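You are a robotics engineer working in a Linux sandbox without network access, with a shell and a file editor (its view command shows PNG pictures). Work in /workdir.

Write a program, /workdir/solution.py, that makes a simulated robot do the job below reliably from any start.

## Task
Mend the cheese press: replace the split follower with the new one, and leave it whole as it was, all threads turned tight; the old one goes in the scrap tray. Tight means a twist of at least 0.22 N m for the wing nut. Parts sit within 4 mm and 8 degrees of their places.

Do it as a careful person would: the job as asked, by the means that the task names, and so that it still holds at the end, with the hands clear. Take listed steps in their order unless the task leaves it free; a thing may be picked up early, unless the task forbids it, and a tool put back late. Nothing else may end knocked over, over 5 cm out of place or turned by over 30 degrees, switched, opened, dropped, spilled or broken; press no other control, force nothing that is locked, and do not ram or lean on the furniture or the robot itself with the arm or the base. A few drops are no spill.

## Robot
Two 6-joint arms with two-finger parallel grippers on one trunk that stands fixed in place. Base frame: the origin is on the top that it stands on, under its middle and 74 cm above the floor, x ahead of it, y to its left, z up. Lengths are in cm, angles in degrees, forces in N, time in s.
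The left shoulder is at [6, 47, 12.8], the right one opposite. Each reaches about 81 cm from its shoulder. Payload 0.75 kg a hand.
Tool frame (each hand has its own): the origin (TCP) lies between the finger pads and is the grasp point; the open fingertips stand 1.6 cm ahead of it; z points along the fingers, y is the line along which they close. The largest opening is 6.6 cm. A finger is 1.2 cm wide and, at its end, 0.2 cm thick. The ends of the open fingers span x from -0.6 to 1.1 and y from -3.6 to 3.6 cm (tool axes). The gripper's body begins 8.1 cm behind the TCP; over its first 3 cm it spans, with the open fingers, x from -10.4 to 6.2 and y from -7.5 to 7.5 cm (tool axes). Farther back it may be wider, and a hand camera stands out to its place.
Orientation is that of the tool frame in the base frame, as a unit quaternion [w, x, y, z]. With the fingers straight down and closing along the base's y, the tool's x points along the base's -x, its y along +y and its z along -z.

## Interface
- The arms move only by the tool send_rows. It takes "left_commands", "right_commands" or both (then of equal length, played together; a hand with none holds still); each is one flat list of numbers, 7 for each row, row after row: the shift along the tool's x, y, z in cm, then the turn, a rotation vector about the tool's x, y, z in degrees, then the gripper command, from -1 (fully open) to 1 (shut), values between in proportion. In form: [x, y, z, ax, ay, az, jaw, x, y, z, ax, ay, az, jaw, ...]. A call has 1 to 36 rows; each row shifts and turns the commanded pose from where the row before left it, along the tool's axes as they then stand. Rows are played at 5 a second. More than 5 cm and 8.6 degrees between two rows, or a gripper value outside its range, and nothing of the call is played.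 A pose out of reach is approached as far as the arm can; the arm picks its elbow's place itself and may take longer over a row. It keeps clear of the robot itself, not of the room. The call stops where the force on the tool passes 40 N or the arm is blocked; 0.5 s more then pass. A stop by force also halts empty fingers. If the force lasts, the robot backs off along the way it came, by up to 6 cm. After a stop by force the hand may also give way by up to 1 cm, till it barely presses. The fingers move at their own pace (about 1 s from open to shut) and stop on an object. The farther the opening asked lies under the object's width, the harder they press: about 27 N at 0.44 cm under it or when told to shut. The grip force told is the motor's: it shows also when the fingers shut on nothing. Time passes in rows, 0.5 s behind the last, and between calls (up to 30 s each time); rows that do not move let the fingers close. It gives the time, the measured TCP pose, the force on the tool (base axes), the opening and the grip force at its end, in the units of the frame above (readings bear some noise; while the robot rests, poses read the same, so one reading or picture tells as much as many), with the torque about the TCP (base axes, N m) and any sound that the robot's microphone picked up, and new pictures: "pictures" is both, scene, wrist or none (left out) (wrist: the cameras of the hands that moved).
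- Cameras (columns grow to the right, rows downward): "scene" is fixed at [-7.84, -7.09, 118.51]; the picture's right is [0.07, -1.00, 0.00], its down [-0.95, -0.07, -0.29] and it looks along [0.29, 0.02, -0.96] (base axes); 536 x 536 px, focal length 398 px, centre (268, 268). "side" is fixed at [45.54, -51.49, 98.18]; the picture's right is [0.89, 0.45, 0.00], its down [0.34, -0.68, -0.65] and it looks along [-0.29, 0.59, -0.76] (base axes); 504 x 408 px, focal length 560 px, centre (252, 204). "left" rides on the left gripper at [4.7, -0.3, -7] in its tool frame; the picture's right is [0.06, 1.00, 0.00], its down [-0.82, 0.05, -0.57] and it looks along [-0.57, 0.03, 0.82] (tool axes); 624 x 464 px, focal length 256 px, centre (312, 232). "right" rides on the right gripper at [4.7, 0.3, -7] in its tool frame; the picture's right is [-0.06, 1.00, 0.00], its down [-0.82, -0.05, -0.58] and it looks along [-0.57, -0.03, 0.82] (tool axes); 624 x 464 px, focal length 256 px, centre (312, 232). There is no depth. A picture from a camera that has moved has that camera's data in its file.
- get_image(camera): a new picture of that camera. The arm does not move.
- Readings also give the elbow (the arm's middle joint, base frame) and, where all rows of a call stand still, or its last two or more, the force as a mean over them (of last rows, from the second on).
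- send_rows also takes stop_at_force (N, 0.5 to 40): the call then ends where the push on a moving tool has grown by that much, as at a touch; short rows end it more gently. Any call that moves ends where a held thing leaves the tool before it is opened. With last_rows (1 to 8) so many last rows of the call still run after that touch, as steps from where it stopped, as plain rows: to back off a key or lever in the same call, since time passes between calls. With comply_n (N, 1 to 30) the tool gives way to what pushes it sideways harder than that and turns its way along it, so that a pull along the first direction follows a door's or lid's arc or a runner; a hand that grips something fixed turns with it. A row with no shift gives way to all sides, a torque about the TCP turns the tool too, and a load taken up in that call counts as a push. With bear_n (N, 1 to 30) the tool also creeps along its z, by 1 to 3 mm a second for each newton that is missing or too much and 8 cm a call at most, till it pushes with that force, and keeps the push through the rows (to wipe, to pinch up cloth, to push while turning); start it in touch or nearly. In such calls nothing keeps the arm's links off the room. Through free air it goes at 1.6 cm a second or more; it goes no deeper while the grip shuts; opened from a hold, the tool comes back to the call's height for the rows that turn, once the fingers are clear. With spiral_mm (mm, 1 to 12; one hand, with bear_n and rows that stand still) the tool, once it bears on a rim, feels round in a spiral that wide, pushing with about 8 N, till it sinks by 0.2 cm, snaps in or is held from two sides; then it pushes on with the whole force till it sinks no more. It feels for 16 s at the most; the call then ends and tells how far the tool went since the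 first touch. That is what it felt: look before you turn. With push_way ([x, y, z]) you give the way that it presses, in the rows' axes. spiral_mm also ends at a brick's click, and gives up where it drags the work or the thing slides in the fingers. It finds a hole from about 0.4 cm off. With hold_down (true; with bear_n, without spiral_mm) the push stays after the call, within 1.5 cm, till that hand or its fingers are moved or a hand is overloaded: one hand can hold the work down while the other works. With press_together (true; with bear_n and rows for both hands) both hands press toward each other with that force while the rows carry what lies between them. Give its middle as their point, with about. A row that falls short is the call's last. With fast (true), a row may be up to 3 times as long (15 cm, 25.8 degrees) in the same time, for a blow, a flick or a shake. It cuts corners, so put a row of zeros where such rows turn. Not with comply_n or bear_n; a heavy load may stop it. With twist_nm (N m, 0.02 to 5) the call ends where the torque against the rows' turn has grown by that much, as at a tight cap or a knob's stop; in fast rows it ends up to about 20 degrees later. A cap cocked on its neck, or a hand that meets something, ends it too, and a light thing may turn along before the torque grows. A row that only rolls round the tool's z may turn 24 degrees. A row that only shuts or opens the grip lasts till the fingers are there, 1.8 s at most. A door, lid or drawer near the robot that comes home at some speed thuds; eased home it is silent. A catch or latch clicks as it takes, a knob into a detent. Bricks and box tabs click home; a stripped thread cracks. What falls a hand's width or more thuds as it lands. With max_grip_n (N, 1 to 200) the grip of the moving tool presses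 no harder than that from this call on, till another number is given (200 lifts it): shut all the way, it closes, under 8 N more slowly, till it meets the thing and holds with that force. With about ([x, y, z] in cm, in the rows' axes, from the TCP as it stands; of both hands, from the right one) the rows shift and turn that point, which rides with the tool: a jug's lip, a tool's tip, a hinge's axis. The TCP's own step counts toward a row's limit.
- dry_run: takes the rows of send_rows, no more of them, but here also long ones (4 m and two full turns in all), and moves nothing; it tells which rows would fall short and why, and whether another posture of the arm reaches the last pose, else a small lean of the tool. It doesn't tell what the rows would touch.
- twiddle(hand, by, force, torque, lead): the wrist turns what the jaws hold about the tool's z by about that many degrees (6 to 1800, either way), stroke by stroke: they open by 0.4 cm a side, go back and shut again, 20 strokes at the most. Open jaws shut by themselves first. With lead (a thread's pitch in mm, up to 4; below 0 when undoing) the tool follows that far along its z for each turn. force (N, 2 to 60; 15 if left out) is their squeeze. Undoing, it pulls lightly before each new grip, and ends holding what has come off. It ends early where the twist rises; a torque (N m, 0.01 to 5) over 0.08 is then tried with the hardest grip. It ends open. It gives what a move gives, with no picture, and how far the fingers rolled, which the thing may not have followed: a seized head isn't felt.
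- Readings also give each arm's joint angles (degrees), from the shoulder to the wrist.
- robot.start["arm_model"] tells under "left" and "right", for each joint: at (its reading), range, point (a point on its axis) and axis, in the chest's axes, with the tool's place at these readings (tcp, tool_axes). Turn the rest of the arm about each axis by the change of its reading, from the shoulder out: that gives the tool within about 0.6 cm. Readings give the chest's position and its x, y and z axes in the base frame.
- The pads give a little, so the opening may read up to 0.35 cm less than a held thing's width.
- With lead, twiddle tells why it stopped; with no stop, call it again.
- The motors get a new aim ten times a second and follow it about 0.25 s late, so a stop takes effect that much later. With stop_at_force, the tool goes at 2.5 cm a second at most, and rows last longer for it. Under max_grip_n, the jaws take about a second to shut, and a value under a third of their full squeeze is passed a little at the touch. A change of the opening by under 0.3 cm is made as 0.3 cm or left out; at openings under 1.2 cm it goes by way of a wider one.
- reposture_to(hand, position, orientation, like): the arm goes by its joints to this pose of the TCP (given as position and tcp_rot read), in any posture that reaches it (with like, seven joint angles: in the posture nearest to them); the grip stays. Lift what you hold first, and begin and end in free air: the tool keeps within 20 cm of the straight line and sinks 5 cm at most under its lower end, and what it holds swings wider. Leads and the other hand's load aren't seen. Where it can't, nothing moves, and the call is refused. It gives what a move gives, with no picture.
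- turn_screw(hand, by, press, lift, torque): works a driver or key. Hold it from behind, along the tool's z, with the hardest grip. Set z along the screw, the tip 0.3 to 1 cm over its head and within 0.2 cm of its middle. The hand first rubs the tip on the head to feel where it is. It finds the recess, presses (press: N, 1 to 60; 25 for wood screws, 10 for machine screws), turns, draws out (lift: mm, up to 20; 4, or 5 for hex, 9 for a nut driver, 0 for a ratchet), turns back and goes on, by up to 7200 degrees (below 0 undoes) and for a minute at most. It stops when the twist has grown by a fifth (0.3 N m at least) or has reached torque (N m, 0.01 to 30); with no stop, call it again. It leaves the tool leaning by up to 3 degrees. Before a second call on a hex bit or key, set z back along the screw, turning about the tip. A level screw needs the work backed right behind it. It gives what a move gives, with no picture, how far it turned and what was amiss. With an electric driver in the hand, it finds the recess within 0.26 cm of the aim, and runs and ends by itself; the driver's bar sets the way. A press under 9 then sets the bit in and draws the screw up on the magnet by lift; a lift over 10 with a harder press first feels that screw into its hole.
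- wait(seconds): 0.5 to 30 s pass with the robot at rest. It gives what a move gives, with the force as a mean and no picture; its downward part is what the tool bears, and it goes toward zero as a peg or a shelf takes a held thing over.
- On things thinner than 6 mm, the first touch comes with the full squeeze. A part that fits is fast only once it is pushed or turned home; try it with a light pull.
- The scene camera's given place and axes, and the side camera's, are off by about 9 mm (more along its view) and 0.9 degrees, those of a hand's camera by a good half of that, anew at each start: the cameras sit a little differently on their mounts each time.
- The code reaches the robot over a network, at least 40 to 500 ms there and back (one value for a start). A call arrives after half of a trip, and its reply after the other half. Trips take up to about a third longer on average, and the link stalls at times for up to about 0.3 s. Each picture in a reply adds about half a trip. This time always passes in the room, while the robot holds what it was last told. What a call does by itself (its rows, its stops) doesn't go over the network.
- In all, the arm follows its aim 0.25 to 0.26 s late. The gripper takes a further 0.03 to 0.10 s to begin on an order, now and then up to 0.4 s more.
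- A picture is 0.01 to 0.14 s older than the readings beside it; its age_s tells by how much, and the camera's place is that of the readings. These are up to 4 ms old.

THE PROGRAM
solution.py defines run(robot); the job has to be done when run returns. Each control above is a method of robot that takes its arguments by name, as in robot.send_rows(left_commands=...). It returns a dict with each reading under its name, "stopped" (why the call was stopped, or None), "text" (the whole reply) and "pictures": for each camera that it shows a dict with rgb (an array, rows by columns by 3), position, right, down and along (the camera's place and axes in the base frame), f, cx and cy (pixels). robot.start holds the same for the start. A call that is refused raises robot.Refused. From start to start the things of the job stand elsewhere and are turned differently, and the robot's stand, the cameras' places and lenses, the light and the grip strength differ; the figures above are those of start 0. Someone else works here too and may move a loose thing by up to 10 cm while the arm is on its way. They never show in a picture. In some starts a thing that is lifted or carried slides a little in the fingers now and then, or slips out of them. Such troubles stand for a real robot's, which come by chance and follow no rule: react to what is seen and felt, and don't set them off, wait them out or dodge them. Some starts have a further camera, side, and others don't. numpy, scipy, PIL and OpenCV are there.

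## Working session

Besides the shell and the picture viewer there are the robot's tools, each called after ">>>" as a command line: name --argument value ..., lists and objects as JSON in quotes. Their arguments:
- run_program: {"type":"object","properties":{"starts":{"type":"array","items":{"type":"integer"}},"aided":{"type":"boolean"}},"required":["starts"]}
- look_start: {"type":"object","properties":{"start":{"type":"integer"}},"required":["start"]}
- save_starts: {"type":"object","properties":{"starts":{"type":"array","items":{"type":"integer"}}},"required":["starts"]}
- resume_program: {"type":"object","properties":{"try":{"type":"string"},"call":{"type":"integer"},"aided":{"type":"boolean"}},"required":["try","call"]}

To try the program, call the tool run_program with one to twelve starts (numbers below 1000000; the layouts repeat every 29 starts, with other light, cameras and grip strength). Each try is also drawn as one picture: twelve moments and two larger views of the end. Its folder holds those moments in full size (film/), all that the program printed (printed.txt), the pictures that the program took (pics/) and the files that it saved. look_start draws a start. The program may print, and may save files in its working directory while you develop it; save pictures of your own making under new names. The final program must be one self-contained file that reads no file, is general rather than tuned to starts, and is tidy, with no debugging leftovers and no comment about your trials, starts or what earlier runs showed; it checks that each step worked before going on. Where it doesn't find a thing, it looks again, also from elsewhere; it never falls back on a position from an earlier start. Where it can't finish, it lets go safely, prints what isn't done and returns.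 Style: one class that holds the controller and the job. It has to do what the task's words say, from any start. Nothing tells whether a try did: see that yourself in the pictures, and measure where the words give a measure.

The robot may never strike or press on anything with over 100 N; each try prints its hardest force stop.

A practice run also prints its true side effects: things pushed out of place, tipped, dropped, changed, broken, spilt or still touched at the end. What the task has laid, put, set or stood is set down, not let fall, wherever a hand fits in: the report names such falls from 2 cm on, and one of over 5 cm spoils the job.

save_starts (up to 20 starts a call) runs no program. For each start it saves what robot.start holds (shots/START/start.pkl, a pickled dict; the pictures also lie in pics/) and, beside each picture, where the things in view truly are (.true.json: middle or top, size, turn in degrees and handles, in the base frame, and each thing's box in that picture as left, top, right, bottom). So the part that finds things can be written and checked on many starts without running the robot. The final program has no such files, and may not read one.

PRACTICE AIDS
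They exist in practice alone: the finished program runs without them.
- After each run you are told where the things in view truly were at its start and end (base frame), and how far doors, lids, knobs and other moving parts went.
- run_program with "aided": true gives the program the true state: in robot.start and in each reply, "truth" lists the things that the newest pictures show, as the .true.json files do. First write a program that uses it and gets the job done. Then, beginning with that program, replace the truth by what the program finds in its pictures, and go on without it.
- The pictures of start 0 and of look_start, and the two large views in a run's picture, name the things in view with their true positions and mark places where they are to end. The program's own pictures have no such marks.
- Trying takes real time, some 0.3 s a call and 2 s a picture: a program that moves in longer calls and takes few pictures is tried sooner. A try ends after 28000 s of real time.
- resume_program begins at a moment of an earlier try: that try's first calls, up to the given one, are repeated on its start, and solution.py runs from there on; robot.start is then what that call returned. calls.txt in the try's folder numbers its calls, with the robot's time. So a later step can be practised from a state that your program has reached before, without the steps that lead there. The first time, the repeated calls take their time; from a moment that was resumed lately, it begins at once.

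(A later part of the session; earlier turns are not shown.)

```bash
cd /workdir; wc -l src/*; cat src/a_head.py src/b_model.py src/c_see.py
```

```text
  359 src/a_head.py
  162 src/b_model.py
  196 src/c_see.py
  165 src/d_map.py
  142 src/e_move.py
  333 src/f_job.py
 1357 total
"""Mend the cheese press: swap its split follower for the new one.

The wing nuts, the bar and the pusher block are set down on the table, the
split follower goes into the scrap tray, and the press is built up again round
the new one.

Arms, cameras and parts form one model with a common Kalman filter. Each picture
corrects it: the model's outlines are fitted to the edges seen. That yields the
parts' places, how they sit in the fingers, and the errors of the arms' joints
and the cameras' mounts. Lengths are in cm; poses are 4 x 4 matrices.
"""
import itertools
from collections import defaultdict
from contextlib import suppress
from functools import partial
from types import SimpleNamespace

import cv2
import numpy as np
from scipy import ndimage
from scipy.spatial import ConvexHull
from scipy.spatial.transform import Rotation

DEG = np.pi / 180
inv = np.linalg.inv
norm = np.linalg.norm

# The robot.
HANDS = ("left", "right")
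JOINTS = [0, 1, 3, 4, 5, 6]  # which of the seven readings are real joints
STICTION = np.array([0.15, 0.6, 0.36, 0.14, 0.16, 0.17]) * DEG  # how far each joint trails its aim
JOINT_ERROR = np.array([0.8, 0.6, 0.8, 2.5, 2.5, 2.5]) * DEG
ROLL_LIMIT = 172.0
FULL_OPENING = 6.6
FINGERTIP = np.array([0.42, 0.0, 1.62])  # middle of the fingertips in the tool frame
LINK_LENGTH, LINK_RADIUS = 30.3, 3.0  # upper arm and forearm
HAND_LENGTH = 20.0  # wrist to TCP
WRIST_REACH = 58.6  # shoulder to wrist with the elbow still bent
HAND_OUTLINE = np.array([(x, side * y, z) for side in (1, -1) for x, y, z in (
    (6.2, 1, -7), (3, 4, -6), (3, 7.5, -6), (-3, 7.5, -6), (-3, 4, -6), (-7, 2.2, -8), (-10.6, 2.2, -8))])
FINGERS_DOWN = np.diag([-1.0, 1.0, -1.0, 1.0])
REST = np.array([24.0, 0.0, 19.0])  # an idle hand's place, from its shoulder
MAST_FOOT, MAST_LEAN, MAST_RADIUS = (0, 0, 8.3), (0, -20 * DEG, 0), 2.2  # the trunk's camera mast
CONTACT_FORCE = 14.0  # N; more than the joints' friction feigns

# The way of working.
ATTEMPTS = 6  # at each step of the job
UNKNOWN_HEIGHT = 27.0  # allowed for whatever else stands on the table
VANTAGE_HEIGHT = 28.0  # of the fingertips, when looking over the table
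QUARTERS = [(22, 22), (22, -22), (-12, 22), (-12, -22)]  # of the table, searched one by one

# The press. Its x runs along the bar; a part's origin is the middle of its foot.
NUTS = ("first nut", "second nut")
FOLLOWERS = ("split follower", "new follower")
SEATS = {
    "pan": (0, 0, 3.0), "mould": (0, 0, 3.4), "split follower": (0, 0, 9.0),
    "new follower": (0, 0, 9.0), "block": (0, 0, 10.2), "bar": (0, 0, 15.2),
    "first nut": (10, 0, 17.0), "second nut": (-10, 0, 17.0),
}
TOLERANCE = 0.4  # how far a part may sit from its place
STUD_TOP = 18.5
TRAY_FLOOR = 0.4
THREAD_PITCH, THREAD_TURNS = 0.125, 6.0
TIGHT_TORQUE, JAM_TORQUE = 0.36, 0.9  # N m

# Colours (RGB) in a picture exposed for the table top.
COLOURS = {
    "table": (200, 140, 85), "pale": (285, 240, 170), "wood": (232, 162, 92),
    "white": (280, 258, 228), "steel": (215, 198, 170), "dark": (100, 80, 60),
    "hole": (95, 62, 38), "brass": (160, 112, 40), "red": (205, 62, 52),
    "black": (38, 34, 30), "grey": (172, 133, 96), "beech": (265, 190, 112),
}
SHADES = np.array([0.0, -0.24, -0.75])  # log brightness of a top, a flank and a bore
CHANNELS = np.array([[0.4, 0.4, 0.4], [4, -4, 0], [0, 3, -3]], np.float32).T  # brightness and two hues
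SEEN, FOUND, SURE = 0.3, 0.42, 0.6  # shares of an outline that a picture has to show


class Setback(Exception):
    """A step went wrong in a way that another go may put right."""


class Unfinished(Exception):
    """The job can't be completed."""


# --------------------------------------------------------------------- poses

def rigid(shift=(0, 0, 0), turn=(0, 0, 0)):
    pose = np.eye(4)
    pose[:3, :3] = cv2.Rodrigues(np.array(turn, float))[0]
    pose[:3, 3] = shift
    return pose


def upright(point, yaw=0.0):
    return rigid(point, (0, 0, yaw * DEG))


def carry(pose, points):
    return np.asarray(points, float) @ pose[:3, :3].T + pose[:3, 3]


def unit(vectors):
    return vectors / (norm(vectors, axis=-1, keepdims=True) + 1e-12)


def wrap(angle, period=360.0):
    return (angle + period / 2) % period - period / 2


def bearing(vector):
    return np.arctan2(vector[1], vector[0]) / DEG


def yaw_of(pose):
    return bearing(pose[:2, 0])


def tilt_of(pose):
    return np.arccos(np.clip(pose[2, 2], -1, 1)) / DEG


def turn_of(pose):
    return Rotation.from_matrix(pose[:3, :3]).as_rotvec()


def adjoint(pose):
    """Maps a small shift and turn in the pose's own axes to a twist in the base frame."""
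    axes = pose[:3, :3]
    return np.block([[axes, np.cross(pose[:3, 3], axes.T).T], [np.zeros((3, 3)), axes]])


def spread(shift, turn):
    """Standard deviations of a pose, from cm and degrees (one number or three each)."""
    return np.r_[np.broadcast_to(shift, 3), np.broadcast_to(turn, 3) * DEG]


def lattice(*axes):
    return np.stack(np.meshgrid(*axes, indexing="ij"), -1).reshape(-1, len(axes)).astype(float)


def steps(extent, step):
    """Evenly spaced values from -extent to extent."""
    return np.arange(-int(extent / step), int(extent / step) + 1) * step


def raised(pose, height):
    return rigid((0, 0, height)) @ pose


def stance(point, heading, lean=0.0):
    """The tool's pose with the fingertips at a point, its camera looking along `heading`."""
    return upright(point, heading) @ rigid(turn=(0, -lean * DEG, 0)) @ FINGERS_DOWN @ rigid(-FINGERTIP)


def to_polar(shoulder, pose):
    """A tool's pose as radius, azimuth, height, roll and two angles of tilt."""
    offset = pose[:2, 3] - shoulder[:2]
    local = inv(upright(pose[:3, 3], bearing(offset))) @ pose @ FINGERS_DOWN
    tilt = unit(np.cross((0, 0, 1), local[:3, 2])) * tilt_of(local)
    return np.r_[norm(offset), bearing(offset), pose[2, 3], yaw_of(rigid(turn=-tilt * DEG) @ local), tilt[:2]]


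def from_polar(shoulder, polar):
    radius, azimuth, height, roll, *tilt = polar
    return (upright((*shoulder[:2], 0), azimuth) @ rigid((radius, 0, height), np.r_[tilt, 0] * DEG)
            @ upright((0, 0, 0), roll) @ FINGERS_DOWN)


MAP_CORNER, MAP_SHAPE = np.array([-40, -64, 0]), (105, 129, 50)  # the workspace, in cells of 1 cm
MAP_POINTS = MAP_CORNER + lattice(range(MAP_SHAPE[0]), range(MAP_SHAPE[1]), [0])


def look_up(chart, points):
    """A flat or solid map's values at these points."""
    cells = np.moveaxis(points - MAP_CORNER, -1, 0)[:chart.ndim]
    return ndimage.map_coordinates(chart, cells, order=1, mode="nearest")


# -------------------------------------------------------------------- solids

def prism(colour, corners, traced=True):
    """A convex solid. Only the outlines of traced solids are sought in pictures."""
    corners = np.array(corners, float)
    planes = np.unique(ConvexHull(corners).equations.round(6), axis=0)
    on = abs(corners @ planes[:, :3].T + planes[:, 3]) < 1e-4
    lines = [(corners[i], corners[j]) for i, j in itertools.combinations(range(len(corners)), 2)
             if (on[i] & on[j]).sum() > 1]
    return SimpleNamespace(colour=colour, traced=traced, planes=planes, lines=lines)


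def box(colour, x, y, z, traced=True):
    return prism(colour, lattice(x, y, z), traced)


def drum(colour, radius, z, bore=0.0, at=(0, 0), traced=True):
    """An upright cylinder or tube."""
    return SimpleNamespace(colour=colour, traced=traced, planes=None, radius=radius, bore=bore,
                           z=np.array(z, float), at=np.array(at, float))


def finger_solids(opening):
    end = [(0.94, 0, 1.62), (-0.1, 0, 1.62), (0.94, 0.05, 1.62), (-0.1, 0.05, 1.62)]
    waist = [(1.48, 0.18, -1), (-0.9, 0.18, -1), (1.48, 1.1, -1), (-0.9, 1.1, -1)]
    root = [(2.6, 0.3, -5), (-2.3, 0.3, -5), (3.1, 4.5, -5), (-2.3, 4.5, -5)]
    return [prism("black", [(x, side * (opening / 2 + y), z) for x, y, z in corners], traced)
            for side in (1, -1) for corners, traced in ((end + waist, True), (waist + root, False))]


WING = [(0.62, 0.5), (0.62, 1.25), (1.5, 2.35), (1.85, 2.5), (2.2, 2.15), (2.1, 1.5), (1.3, 0.65)]
NUT = [drum("brass", 0.9, (0, 1.2), 0.43)] + [
    prism("brass", [(side * x, y, z) for x, z in WING for y in (-0.2, 0.2)]) for side in (1, -1)]
SOLIDS = {
    "mast": [drum("black", MAST_RADIUS, (0, 60), traced=False)],
    "stand": [drum("black", 4.8, (0, 8), traced=False)]
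    + [drum("black", radius, (0, height), at=(6, y), traced=False)
       for radius, height in ((10.5, 1), (7.5, 8), (5, 17)) for y in (47, -47)]
    + [box("black", (-14.5, 6), (y - 5.5, y + 5.5), (0, 7), traced=False) for y in (47, -47)],
    "tray": [box("red", (-7.7, 7.7), (-7.7, 7.7), (0, TRAY_FLOOR), traced=False)]
    + [box("red", *sides, (0, 2.5)) for wall in ((-7.95, -7.7), (7.7, 7.95))
       for sides in itertools.permutations((wall, (-7.4, 7.4)))],
    "base": [box("pale", (-12.5, 12.5), (-8, 8), (0, 2.9))]
    + [drum("hole", 0.35, (3, 3.9), at=at) for at in lattice((-5.07, 5.07), (-5.07, 5.07))]
    + [drum("steel", 0.4, (3, STUD_TOP - 0.08), at=(x, 0)) for x in (-10, 10)],
    "pan": [drum("steel", 6.6, (0, 1.6), 6.2), drum("dark", 6.2, (0, 0.4), traced=False)],
    "mould": [drum("white", 5.6, (0, 8), 5.2), drum("dark", 5.2, (0, 5.5), traced=False),
              drum("pale", 4.9, (0, 5.6), traced=False)],
    "split follower": [drum("grey", 5, (0, 1.2)), drum("grey", 1, (1.2, 3.1), traced=False)],
    "new follower": [drum("pale", 5, (0, 1.2)), drum("pale", 1, (1.2, 3.1), traced=False)],
    "block": [drum("wood", 2.42, (0.15, 4.97))],
    "bar": [box("beech", (-12.2, 12.2), (-1.59, 1.59), (0, 1.8))]
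    + [drum("hole", 0.6, (1.79, 1.81), at=(x, 0)) for x in (-10, 10)],
    "first nut": NUT,
    "second nut": NUT,
}


def handling(length, breadth, height, tips, width, opening, entry, round_):
    """A part's size; the fingertips' height over its foot, the width gripped and the opening
    to come with; and the height over the table at which its foot enters the press."""
    return SimpleNamespace(length=length, breadth=breadth, height=height, tips=tips, width=width,
                           opening=opening, entry=entry, round=round_)


PARTS = {
    **dict.fromkeys(NUTS, handling(4.4, 1.8, 2.5, 0.3, 1.8, 4.4, STUD_TOP, False)),
    **dict.fromkeys(FOLLOWERS, handling(10, 10, 3.1, 1.6, 2.0, 5.0, 11.4, True)),
    "bar": handling(24.4, 3.2, 1.8, 0.35, 3.2, 5.6, STUD_TOP, False),
    "block": handling(4.8, 4.8, 5.0, 3.0, 4.8, FULL_OPENING, 12.1, True),
}
LENGTHS = {"base": 25, "tray": 16, **{name: part.length for name, part in PARTS.items()}}
SYMMETRIES = {"tray": 90, **dict.fromkeys(("base", "bar", *NUTS), 180)}  # the rest are round
TONES = np.log(np.array(list(COLOURS.values())) + 15.0)


def strike(solid, origin, ways):
    """Where rays first meet a solid: the distance, and the face as an index into SHADES."""
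    if solid.planes is not None:
        facing = ways @ solid.planes[:, :3].T + 1e-12
        cuts = -(solid.planes[:, :3] @ origin + solid.planes[:, 3]) / facing
        entries = np.where(facing < 0, cuts, -np.inf)
        near, far = entries.max(1), np.where(facing > 0, cuts, np.inf).min(1)
        face = (solid.planes[entries.argmax(1), 2] < 0.6).astype(int)
    else:
        offset = origin[:2] - solid.at
        flat = (ways[:, :2] ** 2).sum(1) + 1e-12
        middle = -ways[:, :2] @ offset / flat
        outer, inner = (np.sqrt(np.maximum(middle ** 2 - (offset @ offset - r * r) / flat, 0))
                        for r in (solid.radius, solid.bore))
        ends = (solid.z[:, None] - origin[2]) / (ways[:, 2] + 1e-12)
        near, far = np.maximum(ends.min(0), middle - outer), np.minimum(ends.max(0), middle + outer)
        in_bore = abs(near - middle) < inner
        face = np.where(in_bore, 2, near != ends.min(0))
        near = np.where(in_bore, middle + inner, near)
    return np.where((near < far) & (near > 0), near, np.inf), face


def outline(solid, eye, spacing):
    """Points and tangents on a solid's edges and flanks, `spacing` radians apart as seen from `eye`."""
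    points, tangents = [], []
    if solid.planes is not None:
        lines = solid.lines
    else:
        lines = []
        offset = eye[:2] - solid.at
        if norm(offset) > solid.radius:
            for side in (1, -1):
                angle = bearing(offset) * DEG + side * np.arccos(solid.radius / norm(offset))
                foot = solid.at + solid.radius * np.array([np.cos(angle), np.sin(angle)])
                lines.append([np.r_[foot, z] for z in solid.z])
        for radius, z in zip((solid.radius, solid.radius, solid.bore), solid.z[[0, 1, 1]]):
            if radius:
                count = np.clip(2 * np.pi * radius / spacing / norm(np.r_[offset, eye[2] - z]), 8, 90)
                angle = np.linspace(0, 2 * np.pi, int(count), endpoint=False)
                cos, sin = np.cos(angle), np.sin(angle)
                points.append(np.c_[solid.at + radius * np.c_[cos, sin], np.full_like(cos, z)])
                tangents.append(np.c_[-sin, cos, np.zeros_like(cos)])
    for a, b in lines:
        count = int(np.clip(norm(unit(b - eye) - unit(a - eye)) / spacing, 1, 40))
        points.append(a + (np.arange(count)[:, None] + 0.5) / count * (b - a))
        tangents.append(np.tile(unit(b - a), (count, 1)))
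    return np.vstack(points), np.vstack(tangents)


# ------------------------------------------------------------------ pictures

def camera_pose(picture):
    axes = np.array([picture["right"], picture["down"], picture["along"]]).T
    return rigid(picture["position"], Rotation.from_matrix(axes).as_rotvec())


def make_view(camera, picture):
    image = cv2.GaussianBlur(np.asarray(picture["rgb"], np.float32), (0, 0), 0.8) + 15
    return SimpleNamespace(eye=camera + " eye", image=image, tones=np.log(image), focal=picture["f"],
                           centre=np.array([picture["cx"], picture["cy"]]) - 0.5,
                           size=np.array(image.shape[1::-1]))


def sample(image, pixels):
    """The image's colours at an (n, m, 2) array of pixels."""
    return cv2.remap(image, pixels.astype(np.float32), None, cv2.INTER_LINEAR,
                     borderMode=cv2.BORDER_REPLICATE)


def inside(view, pixels, margin=4):
    return ((pixels > margin) & (pixels < view.size - 1 - margin)).all(-1)


def subset(edges, keep):
    return SimpleNamespace(**{key: value[keep] for key, value in vars(edges).items()})


def nearest_edges(view, edges, reach):
    """Seeks across each outline point, within its `reach` in pixels, the step in colour that
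    the model expects. Returns the distances in pixels and weights, 0 where there is none."""
    along = steps(reach.max() + 2.5, 0.5)
    line = np.sqrt(sample(view.image, edges.pixel[:, None] + along[:, None] * edges.normal[:, None]))
    change = 2 * (line[:, 4:] - line[:, :-4]) / line.mean(1, keepdims=True)
< truncated lines 347-449 >
...d + "_ft_torque"][2]
        return reply

    # ------------------------------------------------------------- the model

    def pose(self, name):
        """Where a hand, camera or part truly is, as far as known."""
        if name is None:
            return np.eye(4)
        if name.endswith(" arm"):
            arm = self.arms[name.split()[0]]
            return self.forward(name.split()[0], arm.angles + arm.errors)[0]
        return self.pose(self.nodes[name].parent) @ self.nodes[name].local

    def position(self, name):
        return self.pose(name)[:3, 3]

    def sensitivity(self, name):
        """A node's twist in the base frame for a change in each of the filter's states."""
        if name is None:
            return np.zeros((6, len(self.covariance)))
        node = self.nodes[name]
        twists = self.sensitivity(node.parent)
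        if name.endswith(" arm"):
            arm = self.arms[name.split()[0]]
            twists[:, node.slot] = self.forward(name.split()[0], arm.angles + arm.errors)[1]
        else:
            twists[:, node.slot] = adjoint(self.pose(name))
        return twists

    def family(self, name):
        """A node and all that rides on it."""
        return [name] + [member for child, node in self.nodes.items() if node.parent == name
                         for member in self.family(child)]

    def loosen(self, name, deviations):
        slot = self.nodes[name].slot
        self.covariance[slot, slot] += np.diag(deviations ** 2)

    def place(self, name, parent, local, deviations):
        """Sets a node anew, forgetting what was known of it."""
        node = self.nodes[name]
        node.parent, node.local, node.solids = parent, local, SOLIDS.get(name, [])
        self.covariance[node.slot] = self.covariance[:, node.slot] = 0
        self.loosen(name, deviations)

    def hand_on(self, name, parent, deviations):
        """Lets a part ride on another parent from where it now is."""
        node, pose = self.nodes[name], self.pose(name)
        change = np.eye(len(self.covariance))
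        change[node.slot] = inv(adjoint(pose)) @ (self.sensitivity(name) - self.sensitivity(parent))
        self.covariance = change @ self.covariance @ change.T
        node.parent, node.local = parent, inv(self.pose(parent)) @ pose
        self.loosen(name, deviations)

    def correct(self, change):
        for name, node in self.nodes.items():
            if name.endswith(" arm"):
                arm = self.arms[name.split()[0]]
                arm.errors = arm.errors + change[node.slot]
            else:
                node.local = node.local @ rigid(change[node.slot][:3], change[node.slot][3:])

    def assume(self, name, local, deviations):
        """Tells the filter how a part must sit on its parent, and how strictly in each direction."""
        node = self.nodes[name]
        gap = inv(node.local) @ local
        gain = self.covariance[:, node.slot] @ inv(self.covariance[node.slot, node.slot] + np.diag(deviations ** 2))
        self.correct(gain @ np.r_[gap[:3, 3], turn_of(gap)])
        self.covariance = self.covariance - gain @ self.covariance[node.slot]

    def snapshot(self):
        return ([vars(item).copy() for item in (*self.nodes.values(), *self.arms.values())],
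                self.covariance.copy())

    def restore(self, snapshot):
        for item, fields in zip((*self.nodes.values(), *self.arms.values()), snapshot[0]):
            vars(item).update(fields)
        self.covariance = snapshot[1].copy()


    # ---------------------------------------------------------------- seeing

    def picture(self, camera):
        for hand in HANDS:
            self.nodes[hand].solids = finger_solids(self.arms[hand].opening) if hand == camera else []
        return make_view(camera, self.robot.get_image(camera=camera)["pictures"][camera])

    def project(self, view, points):
        seen = carry(inv(self.pose(view.eye)), points)
        return seen[..., :2] / np.maximum(seen[..., 2:], 1e-3) * view.focal + view.centre

    def rays(self, view, pixels):
        return unit(np.c_[(pixels - view.centre) / view.focal, np.ones(len(pixels))]
                    @ self.pose(view.eye)[:3, :3].T)

    def render(self, view, pixels, names):
        """The distance and tone that the model shows at these pixels; the table lies behind all."""
        eye, ways = self.position(view.eye), self.rays(view, pixels)
        depth, tone = np.full(len(ways), np.inf), np.tile(TONES[0], (len(ways), 1))
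        for name in names:
            back = inv(self.pose(name))
            for solid in self.nodes[name].solids:
                distance, face = strike(solid, carry(back, eye), ways @ back[:3, :3].T)
                nearer = distance < depth
                depth[nearer] = distance[nearer]
                shade = SHADES[face[nearer], None] * (solid.colour not in ("black", "brass", "red"))
                tone[nearer] = TONES[list(COLOURS).index(solid.colour)] + shade
        return depth, tone

    def edges(self, view, names, hiding=None, spacing=4):
        """The points of these things' outlines that a view should show."""
        eye = self.position(view.eye)
        points, tangents, owners = [np.zeros((0, 3))], [np.zeros((0, 3))], []
        for name in names:
            pose = self.pose(name)
            for solid in self.nodes[name].solids:
                if solid.traced:
                    point, tangent = outline(solid, carry(inv(pose), eye), spacing / view.focal)
                    points.append(carry(pose, point))
                    tangents.append(tangent @ pose[:3, :3].T)
                    owners += [name] * len(point)
        point, tangent = np.vstack(points), np.vstack(tangents)
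        pixel = self.project(view, point)
        normal = unit(self.project(view, point + 0.01 * tangent) - pixel) @ [[0, 1], [-1, 0]]
        edges = SimpleNamespace(point=point, across=np.cross(tangent, point - eye), pixel=pixel, normal=normal,
                                owner=np.array(owners, str))
        edges = subset(edges, inside(view, pixel))
        probes = np.vstack([edges.pixel + side * edges.normal for side in (0, 1.5, -1.5)])
        depth, tone = self.render(view, probes, hiding or list(self.nodes))
        count = len(edges.pixel)
        edges.step = tone[count:2 * count] - tone[2 * count:]
        shiny = np.isin(edges.owner, (*NUTS, "tray"))[:, None]  # these may look dark or bright
        edges.step -= 0.9 * shiny * edges.step.mean(1, keepdims=True)
        edges.light = np.where(shiny, 0.1, 0.3)  # what light and shade may add to a step
        shown = depth[:count] > norm(edges.point - eye, axis=1) - 0.01
        return subset(edges, shown & (norm(edges.step, axis=1) > 0.15))

    def slopes(self, view, edges):
        """How far each outline point moves across itself, in pixels, for a change in each state."""
        eye = self.pose(view.eye)
        seen = carry(inv(eye), edges.point)
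        across = edges.normal * view.focal / seen[:, 2:]
        gradient = np.c_[across, -(across * seen[:, :2]).sum(1) / seen[:, 2]] @ eye[:3, :3].T
        per_twist = np.c_[gradient, np.cross(edges.point, gradient)]
        slopes = -per_twist @ self.sensitivity(view.eye)
        for name in set(edges.owner):
            own = edges.owner == name
            slopes[own] += per_twist[own] @ self.sensitivity(name)
        return slopes

    def fit(self, view, names=None):
        """Corrects the model by a picture. Returns the share of each thing's outline that was found."""
        names, shares = names or list(self.nodes), defaultdict(float)
        prior, total = inv(self.covariance), np.zeros(len(self.covariance))
        for limit in (14, 8, 5, 3, 3):
            edges = self.edges(view, names)
            if not len(edges.point):
                return shares
            slopes = self.slopes(view, edges)
            reach = np.clip(3 * np.sqrt(((slopes @ self.covariance) * slopes).sum(1)), 3, limit)
            distance, strength = nearest_edges(view, edges, reach)
            miss = distance
            for scale in np.geomspace(1, 0.22, 6):
                weighted = slopes.T * (strength / 4 / (1 + (miss / (scale * reach)) ** 2) ** 2)
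                information = weighted @ slopes + prior
                change = np.linalg.solve(information, weighted @ distance - prior @ total)
                miss = distance - slopes @ change
            self.correct(change)
            total += change
        covariance = inv(information)
        self.covariance = (covariance + covariance.T) / 2
        found = (strength > 0) & (abs(miss) < 1.5)
        for name in map(str, set(edges.owner)):
            own = np.isin(edges.owner, self.family(name))
            shares[name] = self.share(view, name, subset(edges, own), found[own])
        return shares

    def share(self, view, name, edges, found):
        """How much of a thing's outline was found: of the edges across its length or of those
        along it, whichever is less. Edges count for little if their colours are wrong."""
        contrast = np.minimum(norm(edges.step, axis=1, keepdims=True), 0.8)
        weights = contrast * unit(edges.across @ self.pose(name)[:3, :2]) ** 2
        overall = (found @ weights).sum() / (weights.sum() + 2)
        return min(*(found @ weights + 1.5 * overall) / (weights.sum(0) + 1.5),
                   2.2 * likeness(view, edges, edges.pixel[None], 2.5)[0])

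    def lock_on(self, view, names, moves):
        """Tries many rigid moves of an outline, and lets the filter account for the best one."""
        edges = self.edges(view, names, spacing=10)
        if len(edges.point) < 10:
            return
        pixels = self.project(view, np.array([carry(move, edges.point) for move in moves]))
        distance = ((pixels[likeness(view, edges, pixels, 3).argmax()] - edges.pixel) * edges.normal).sum(1)
        slopes = self.slopes(view, edges)
        self.correct(np.linalg.solve(slopes.T @ slopes + 100 * inv(self.covariance), slopes.T @ distance))

    def search(self, view, name, poses, shifts, deviations, names=None):
        """Tries a thing in each of these poses with each of these shifts, and fits the model from
        the likeliest ones. Returns the best share of its outline, and the model for that."""
        node, before, scores, outcomes = self.nodes[name], self.snapshot(), [], []
        back, step = inv(self.pose(node.parent)), norm(np.diff(shifts, axis=0), axis=1).min()
        gap = max(0.7 * step * view.focal / norm(poses[0][:3, 3] - self.position(view.eye)), 2.5)
        for pose in poses:
            self.place(name, node.parent, back @ pose, deviations)
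            edges = self.edges(view, self.family(name), names, spacing=6)
            edges = subset(edges, slice(None, None, len(edges.point) // 90 + 1))
            pixels = self.project(view, edges.point + shifts[:, None])
            scores.append(likeness(view, edges, pixels, gap) if len(edges.point) > 5 else np.zeros(len(shifts)))
        scores = np.array(scores) * (1 - 0.15 * norm(shifts, axis=1) / norm(shifts, axis=1).max())
        for _ in range(4):
            i, j = np.unravel_index(scores.argmax(), scores.shape)
            scores[:, norm(shifts - shifts[j], axis=1) < 4 * step] = 0
            self.place(name, node.parent, back @ rigid(shifts[j]) @ poses[i], deviations)
            outcomes.append((self.fit(view, names)[name], self.snapshot()))
            self.restore(before)
        return max(outcomes, key=lambda outcome: outcome[0])

    def refit(self, view, name):
        """Fits the model with more play for one thing. Returns its share, and the model."""
        self.loosen(name, spread((0.3, 0.3, 0.01), (0.05, 0.05, 50 / LENGTHS[name])))
        return self.fit(view)[name], self.snapshot()

    def search_nearby(self, view, name):
        """Searches for a thing that may have shifted a little where it stands, or slid in the fingers."""
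        pose, parent = self.pose(name), self.nodes[name].parent
        pivot, turns = pose, steps(10, 1) * (40 / LENGTHS[name]) if name in SYMMETRIES else [0]
        if parent in HANDS:
            shifts, deviations = lattice([0], [0], steps(1.5, 0.15)), spread((0.15, 0.15, 0.4), (1, 1, 6))
            if name == "bar":
                pivot = self.pose(parent) @ rigid(FINGERTIP - (0, 0, 0.6), (90 * DEG, 0, 0))
        else:
            shifts, deviations = lattice(steps(2, 0.2), steps(2, 0.2), [0]), spread((1, 1, 0.03), (0.1, 0.1, 8))
        poses = [pivot @ upright((0, 0, 0), turn) @ inv(pivot) @ pose for turn in turns]
        return self.search(view, name, poses, shifts, deviations)

    def find(self, view, name, point, extent):
        """Seeks a thing on the table, up to `extent` from a point. Returns whether it is there."""
        before, step = self.snapshot(), min(LENGTHS[name] / 12.5, 0.8)
        places = (*point[:2], 0) + lattice(steps(extent, step), steps(extent, step), [0])
        places = places[inside(view, self.project(view, places)) & (look_up(self.heights(name), places) < 1)]
        if len(places) < 10:
            return False
        middle, self.nodes[name].parent = places.mean(0), None
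        poses = [upright(middle, yaw) for yaw in np.arange(0, SYMMETRIES.get(name, 1), 7.5)]
        share, model = self.search(view, name, poses, places - middle,
                                   spread((10, 10, 0.01), (0.02, 0.02, 10)), self.family(name))
        self.restore(model if share > FOUND else before)
        return share > FOUND

    def recognise(self, view, names):
        """Brings the model up to date by a picture. Returns those of the things that it doesn't show."""
        for name in ("base", "tray", *PARTS):
            if self.nodes[name].parent is None:
                self.loosen(name, spread((0.1, 0.1, 0.001), (0.001, 0.001, 0.4)))
            elif self.nodes[name].parent in HANDS:
                self.loosen(name, spread((0.03, 0.03, 0.15), (0.5, 0.5, 20 / LENGTHS[name])))
        before = self.snapshot()
        shares, model = self.fit(view), self.snapshot()
        weakest = min(names, key=lambda name: shares[name])
        for enough, remedy in ((SURE, self.refit), (FOUND, self.search_nearby)):
            if shares[weakest] < enough:
                self.restore(before)
                share, other = remedy(view, weakest)
                if share > max(shares[weakest] + 0.1, FOUND):
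                    shares[weakest], model = share, other
        missing = [name for name in names if shares[name] < SEEN]
        self.restore(before if missing else model)
        return missing

    def sight(self, hand, *names):
        """Takes a picture, and makes sure that it shows these things where they should be."""
        missing = self.recognise(self.picture(hand), names)
        self.lost = self.lost.difference(names).union(missing)
        if missing:
            raise Setback(f"the {missing[0]} isn't seen where it should be")
```

```bash
cd /workdir; cat src/d_map.py src/e_move.py
```

```text
    # -------------------------------------------------------------- planning

    def chart(self, views):
        """Maps the table top, and what else stands on it, by the wood's colour."""
        shape = MAP_SHAPE[:2]
        table, foreign = np.zeros(shape, bool), np.zeros(shape, bool)
        sure = (norm(MAP_POINTS - self.position("base"), axis=1) < 20).reshape(shape)
        for view in views:
            eye, pixels = self.position(view.eye), self.project(view, MAP_POINTS)
            shown = inside(view, pixels) & np.isinf(self.render(view, pixels, self.nodes)[0])
            shown &= norm(MAP_POINTS - eye, axis=1) < 1.35 * eye[2]
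            shown = ndimage.binary_erosion(shown.reshape(shape), iterations=2, border_value=1)
            warmth = sample(view.tones, pixels.reshape(*shape, 2)) @ [1, 0, -1]
            if (shown & sure).sum() > 30:
                warmth /= np.percentile(warmth[shown & sure], 65)
                table |= ndimage.binary_opening(shown & (warmth > 0.8) & (warmth < 1.5), np.ones((4, 4)))
                patches = ndimage.label(table)[0]
                table &= np.bincount(patches.ravel())[patches] > 100
                foreign |= shown & (warmth < 0.55)
                sure = table
        hull = cv2.convexHull(cv2.findNonZero(table.astype(np.uint8)))
        top = cv2.fillConvexPoly(np.zeros(shape, np.uint8), hull, 1)
        clutter = top & foreign & ~table
        for change, size in ((cv2.MORPH_CLOSE, 3), (cv2.MORPH_OPEN, 5), (cv2.MORPH_CLOSE, 17)):
            clutter = cv2.morphologyEx(clutter, change, np.ones((size, size), np.uint8))
        self.table, self.clutter = top > clutter, clutter > 0

    def heights(self, without):
        """How high things stand over each cell of the table, one of them left out."""
        left_out = ("mast", *self.family(without)) if without else ("mast",)
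        heights, sky = UNKNOWN_HEIGHT * self.clutter.ravel(), np.array([0, 0, 1e4])
        for name in SOLIDS:
            back = inv(self.pose(name))
            near = np.flatnonzero((norm(carry(back, MAP_POINTS)[:, :2], axis=1) < 16) | (name == "stand"))
            for solid in self.nodes[name].solids if name not in left_out else []:
                for corner in lattice((-0.25, 0.25), (-0.25, 0.25), [0]):
                    ways = unit(MAP_POINTS[near] + corner - sky)
                    distance = strike(solid, carry(back, sky), ways @ back[:3, :3].T)[0]
                    heights[near] = np.maximum(heights[near], sky[2] + distance * ways[:, 2])
        return heights.reshape(MAP_SHAPE[:2])

    def room(self, without):
        """The distance from each cell of the workspace to the nearest obstacle."""
        heights = self.heights(without)
        heights[:, [0, -1]] = np.inf
        room = ndimage.distance_transform_edt(np.arange(MAP_SHAPE[2]) > heights[..., None] + 0.5)
        cells = carry(inv(self.pose("mast")), MAP_CORNER + lattice(*map(range, MAP_SHAPE)))
        return np.minimum(room, norm(cells[:, :2], axis=1).reshape(MAP_SHAPE) - MAST_RADIUS)

    def footprint(self, name):
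        """Points on the rim of a part's foot, and its middle."""
        part = PARTS[name]
        points = lattice(np.linspace(-0.5, 0.5, 9), (-0.5, 0, 0.5), [0])
        return (unit(points) / 2 if part.round else points) * (part.length, part.breadth, 0)

    def clearance(self, hand, poses, room, load=()):
        """How near the hand, its arm and these further points come to anything, at each pose."""
        shoulder = self.arms[hand].shoulder
        points = np.array([(0, 0, -HAND_LENGTH), *HAND_OUTLINE, *load])
        points = np.einsum("nij,pj->pni", poses[:, :3, :3], points) + poses[:, :3, 3]
        half = (points[0] - shoulder) / 2
        upward = unit([0, 0, 1] - unit(half) * unit(half)[:, 2:])
        bend = upward * np.sqrt(np.maximum(LINK_LENGTH ** 2 - (half ** 2).sum(1, keepdims=True), 0))
        links = np.array([shoulder + (1 + t) * half + (1 - abs(t)) * bend for t in np.linspace(-0.5, 1, 10)])
        return np.minimum(look_up(room, points).min(0), look_up(room, links).min(0) - LINK_RADIUS)

    def strain(self, hand, points, heading, lean, room, rise):
        """How awkward it is to work with the fingertips at each of these points, and `rise` above."""
        pose, offsets = stance((0, 0, 0), heading, lean), points - self.arms[hand].shoulder
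        poses = np.tile(pose, (len(points), 1, 1))
        poses[:, :3, 3] += points
        gap = self.clearance(hand, poses, room)
        reach = norm(offsets + carry(pose, (0, 0, -HAND_LENGTH)) + (0, 0, rise), axis=1)
        azimuth = bearing(offsets.T)
        roll = abs(wrap(heading - azimuth))
        cost = (np.maximum(abs(reach - 36) - 13, 0) ** 2 / 25 + np.maximum(5 - gap, 0) ** 3 / 2
                + (roll / 100) ** 4 + (azimuth / 140) ** 4 + lean / 5)
        cramped = (offsets[:, 2] < 0) & (norm(offsets[:, :2], axis=1) < 14 + np.minimum(roll / 8 + lean / 3, 7))
        possible = (reach < WRIST_REACH) & (roll < (40 if lean else 167)) & (abs(azimuth) < 160) & (gap > 0.3)
        return np.where(possible & ~cramped, cost, np.inf)

    def route(self, name, goal):
        """Chooses the hand, the grasp and the pose with which a part best goes to its goal:
        the "press", the "tray", the "table", or a "relay" spot that both hands reach."""
        part, pose, room = PARTS[name], self.pose(name), self.room(name)
        tips, circle = np.array([0, 0, part.tips]), np.arange(-180, 180, 15.0)
        parent, fixed = {"press": "base", "tray": "tray"}.get(goal), goal == "press" and name == "bar"
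        if parent:
            points = carry(self.pose(parent), [self.seat(name) if goal == "press" else (0, 0, TRAY_FLOOR)])
            crowding = np.zeros((len(circle), 1))
        else:
            points, crowding = self.free_spots(name, circle)
        grips = circle if part.round else np.array([0.0, 180.0])
        headings = yaw_of(self.pose("base")) + grips if fixed else circle

        def strains(hand, feet, headings, lean):
            rise = part.entry + 1.5 - feet[0, 2] if feet[0, 2] > 6 else 6
            return np.array([self.strain(hand, feet + tips, heading, lean, room, rise) for heading in headings])

        if not len(points):
            return None
        leans = (0, 7, 14, 21) if name in FOLLOWERS else (0,)
        puts = {(hand, lean): strains(hand, points, headings, lean) for hand in HANDS for lean in leans}
        best = SimpleNamespace(cost=np.inf)
        for (hand, lean), put in puts.items():
            take = strains(hand, pose[None, :3, 3], yaw_of(pose) + grips, lean)
            cost = put + take if fixed else put + take.min() + crowding
            if goal == "relay":
                cost = cost + np.min([other.min(0) for key, other in puts.items() if key[0] != hand], 0)
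            i, j = np.unravel_index(cost.argmin(), cost.shape)
            if cost[i, j] < best.cost:
                grip = grips[i if fixed else take.argmin()]
                best = SimpleNamespace(
                    cost=cost[i, j], hand=hand, grasp=stance(tips, grip, lean), goal=goal, parent=parent,
                    local=inv(self.pose(parent)) @ upright(points[j], headings[i] - grip))
        if np.isinf(best.cost):
            return None
        if not parent:
            self.spots[name] = best.local
        return best

    def free_spots(self, name, yaws):
        """Points on the table, and how crowded the part would lie there at each of these yaws."""
        free = self.table & (self.heights(name) < 0.3)
        for other, pose in self.spots.items():
            if other != name:
                extent = np.array([PARTS[other].length, PARTS[other].breadth]) / 2
                free &= (abs(carry(inv(pose), MAP_POINTS)[:, :2]) > extent).any(1).reshape(free.shape)
        margins = ndimage.distance_transform_edt(free)
        points = MAP_POINTS[(margins.ravel() > 3) & (MAP_POINTS.sum(1) % 2 == 0)]
        margin = np.array([look_up(margins, points[:, None] + carry(upright((0, 0, 0), yaw), self.footprint(name))).min(1)
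                           for yaw in yaws])
        cost = np.maximum(5.5 - margin, 0) ** 2 / 2 + norm(points - self.position("base"), axis=1) / 20
        return points, np.where(margin > 1.5, cost, np.inf)

    def window(self, nut):
        """The hand for a nut, and the middle heading of the half turn that it best rolls through."""
        room, point, options = self.room(nut), carry(self.pose("base"), [SEATS[nut]]), []
        for hand, roll in itertools.product(HANDS, steps(75, 7.5)):
            heading = bearing(point[0] - self.arms[hand].shoulder) + roll
            cost = sum(self.strain(hand, point, heading + turn, 0, room, 3.5)[0] for turn in steps(90, 15))
            options.append((cost, hand, heading))
        cost, hand, heading = min(options)
        if np.isinf(cost):
            raise Unfinished(f"the {nut} is out of reach")
        return hand, heading

    def beside(self, hand, pose):
        """A pose a little to the freer side of this one, where the load doesn't hide its place."""
        poses = np.array([pose @ rigid((0, side, 0)) for side in (3, -3)])
        gaps = np.minimum(self.clearance(hand, poses, self.room(self.held(hand))), 3)
        return poses[(gaps - norm(poses[:, :3, 3] - self.arms[hand].shoulder, axis=1) / 10).argmax()]

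    def vantages(self, point, hands=HANDS):
        """Up to four hands and poses from which to look down on a point from different sides."""
        room, options, chosen = self.room(None), [], []
        for hand, heading, distance in itertools.product(hands, range(0, 360, 15), (5, 12, 19, 26)):
            tips = carry(upright((*point[:2], VANTAGE_HEIGHT), heading), [(-distance, 0, 0)])
            cost = self.strain(hand, tips, heading, 0, room, 0)[0] + distance / 4
            options.append((cost, hand, heading, tips[0]))
        for cost, hand, heading, tips in sorted(options, key=lambda option: option[0]):
            if np.isfinite(cost) and all(abs(wrap(heading - other)) > 40 for _, other, _ in chosen):
                chosen.append((hand, heading, tips))
        return [(hand, stance(tips, heading)) for hand, heading, tips in chosen[:4]]

    # ---------------------------------------------------------------- moving

    def held(self, hand):
        return next((name for name in PARTS if self.nodes[name].parent == hand), None)

    def send(self, hand, moves, **options):
        """Plays rows of shift and turn with the present grip. Returns why they were stopped, or None."""
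        self.hand, arm, stopped = hand, self.arms[hand], None
        rows = [[*move, arm.jaw] for move in moves]
        while rows and not stopped:
            commands, rows = np.ravel(rows[:36]).tolist(), rows[36:]
            stopped = self.read(self.robot.send_rows(**{hand + "_commands": commands}, **options))["stopped"]
        if stopped:
            arm.lag = np.zeros(6)
        name = self.held(hand)
        if name and arm.opening < PARTS[name].width - 0.9:
            self.drop(name)
            raise Setback(f"the {name} slipped out of the fingers")
        return stopped

    def drop(self, name):
        """Guesses where a part that left the fingers has fallen: into its seat, or else on the table."""
        pose, local = self.pose(name), inv(self.pose("base")) @ self.pose(name)
        if norm((local[:3, 3] - self.seat(name))[:2]) < 12:
            self.place(name, "base", upright(self.seat(name), yaw_of(local)), spread(1, 10))
        else:
            self.place(name, None, upright(pose[:3, 3] * (1, 1, 0), yaw_of(pose)), spread(1, 10))
        self.lost.add(name)

    def grip(self, hand, opening):
        arm = self.arms[hand]
        jaw = 1 - 2 * opening / FULL_OPENING
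        if jaw != arm.jaw:
            arm.jaw = jaw
            self.send(hand, np.zeros((2, 6)))

    def wrist(self, hand):
        """How far the hand is rolled from the middle of its range, counter-clockwise from above."""
        arm = self.arms[hand]
        return to_polar(arm.shoulder, self.forward(hand, arm.angles)[0])[3]

    def roll(self, hand, angle, pace=22.5, **options):
        """Turns the hand about its fingers, counter-clockwise from above."""
        angle = np.clip(self.wrist(hand) + angle, -ROLL_LIMIT, ROLL_LIMIT) - self.wrist(hand)
        count = int(abs(angle) / pace) + 1
        return self.send(hand, [(0, 0, 0, 0, 0, -angle / count)] * count, **options)

    def follow(self, hand, poses):
        """Leads the tool through these poses. Until it is there, each joint's aim runs ahead by
        what friction holds it back."""
        arm = self.arms[hand]
        stiction = STICTION * [1, norm((poses[-1][:3, 3] - arm.shoulder)[:2]) / 38, 1, 1, 1, 1]
        angles, lead = arm.angles, np.clip(arm.lag, -stiction, stiction) / 2
        aims = [angles + lead]
        for pose in poses:
            goal = self.inverse(hand, pose @ inv(self.nodes[hand].local), angles + arm.errors) - arm.errors
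            angles, lead = goal, np.clip(lead + 8 * (goal - angles), -stiction, stiction)
            aims.append(angles + lead)
        arm.lag = angles - arm.angles
        aims = [self.forward(hand, aim)[0] for aim in (*aims, aims[-1], angles)]
        moves = [inv(a) @ b for a, b in zip(aims, aims[1:])]
        moves = np.array([np.r_[move[:3, 3], turn_of(move) / DEG] for move in moves])
        pieces = 1 + np.maximum(norm(moves[:, :3], axis=1) // 4.8, norm(moves[:, 3:], axis=1) // 8.4).astype(int)
        return self.send(hand, np.repeat(moves / pieces[:, None], pieces, axis=0))

    def path(self, hand, corners, pace):
        """Poses `pace` apart through these polar corners, each no higher than the arm reaches there."""
        shoulder, poses = self.arms[hand].shoulder, []
        for a, b in zip(corners, corners[1:]):
            radius, azimuth, height, roll, *tilt = b - a
            length = norm([radius, azimuth * DEG * max(a[0], b[0]), height])
            swing = abs(azimuth) * np.sin(max(norm(a[4:]), norm(b[4:])) * DEG)
            count = int(max(length / pace, (norm([azimuth + roll, *tilt]) + swing) / 7)) + 1
            poses += [from_polar(shoulder, self.within_reach(hand, polar)) for polar in np.linspace(a, b, count + 1)[1:]]
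        return poses

    def within_reach(self, hand, polar):
        shoulder = self.arms[hand].shoulder
        wrist = carry(from_polar(shoulder, polar), (0, 0, -HAND_LENGTH)) - shoulder
        highest = np.sqrt(max((WRIST_REACH + 0.3) ** 2 - wrist[:2] @ wrist[:2], 100))
        return polar - [0, 0, max(wrist[2] - highest, 0), 0, 0, 0]

    def move(self, hand, goal, pace=2.5):
        shoulder = self.arms[hand].shoulder
        corners = [to_polar(shoulder, self.pose(hand)), to_polar(shoulder, goal)]
        return self.follow(hand, self.path(hand, corners, pace))

    def rise(self, hand, height, pace=2.5):
        self.move(hand, raised(self.pose(hand), height), pace)

    def lower(self, hand, goal):
        """Sinks to a goal, or until the load rests, in short steps that are each steered anew."""
        start = (self.pose(hand) - goal)[2, 3]
        for height in np.linspace(start, 0, int(max(start, 0) + 1.9))[1:]:
            self.move(hand, raised(goal, height), 0.35)
            if (self.pose(hand) - goal)[2, 3] > height + 0.5 or self.arms[hand].force[2] > CONTACT_FORCE:
                return

    def settle(self, hand, goal, tolerance, lever=3.0):
        """Moves in free air until the fingertips, and points `lever` to either side of them, are
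        within `tolerance` of their goal (in height, within 0.15)."""
        points = FINGERTIP + lattice((-lever, lever), [0], [0])
        for _ in range(9):
            gaps = carry(goal, points) - carry(self.pose(hand), points)
            if norm(gaps[:, :2], axis=1).max() < tolerance and abs(gaps[:, 2]).max() < 0.15:
                return
            if self.move(hand, goal, 1.5) or self.arms[hand].force[2] > CONTACT_FORCE:
                break
        if abs(self.position(hand) - goal[:3, 3]).max() > tolerance + 0.25:
            raise Setback(f"the {hand} hand met something")

    def travel(self, hand, goal):
        """Goes up, across and down, by the shortest way that keeps hand and load clear."""
        shoulder, name = self.arms[hand].shoulder, self.held(hand)
        room, pace = self.room(name), 2.5 if name else 3.2
        points = FINGERTIP + lattice([0], (-3.5, 0, 3.5), [0])
        if name:
            points = np.vstack([points, carry(self.nodes[name].local, self.footprint(name))])
        start, end = to_polar(shoulder, self.pose(hand)), to_polar(shoulder, goal)
        ways = []
        for height, radius in itertools.product(np.arange(max(start[2], end[2]), 38, 3), (np.inf, 42, 30)):
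            a, b = (np.r_[polar[:2], height, polar[3:]] for polar in (start, end))
            drawn_in = [np.r_[radius, polar[1:]] for polar in (a, b) if polar[0] > radius]
            corners = [self.within_reach(hand, polar) for polar in (a, *drawn_in, b)]
            poses = self.path(hand, corners, pace)
            gaps = self.clearance(hand, np.array(poses), room, points)
            ways.append(((np.maximum(4 - gaps, 0) ** 3).sum() + (len(poses) + height) / 10, corners))
        corners = min(ways, key=lambda way: way[0])[1] if ways else []
        stopped = self.follow(hand, self.path(hand, [start, *corners, self.within_reach(hand, end)], pace))
        if stopped or norm((self.pose(hand) - goal)[:2, 3]) > 2.5:
            raise Setback(f"the {hand} hand was held up on its way")

    def rest(self, hand):
        goal = rigid(self.arms[hand].shoulder + REST) @ FINGERS_DOWN
        if norm((self.pose(hand) - goal)[:3, 3]) > 4:
            self.travel(hand, goal)

    def reach(self, hand, goal):
        """Travels once the other hand is out of the way."""
        self.rest(HANDS[hand == "left"])
        self.travel(hand, goal)
```

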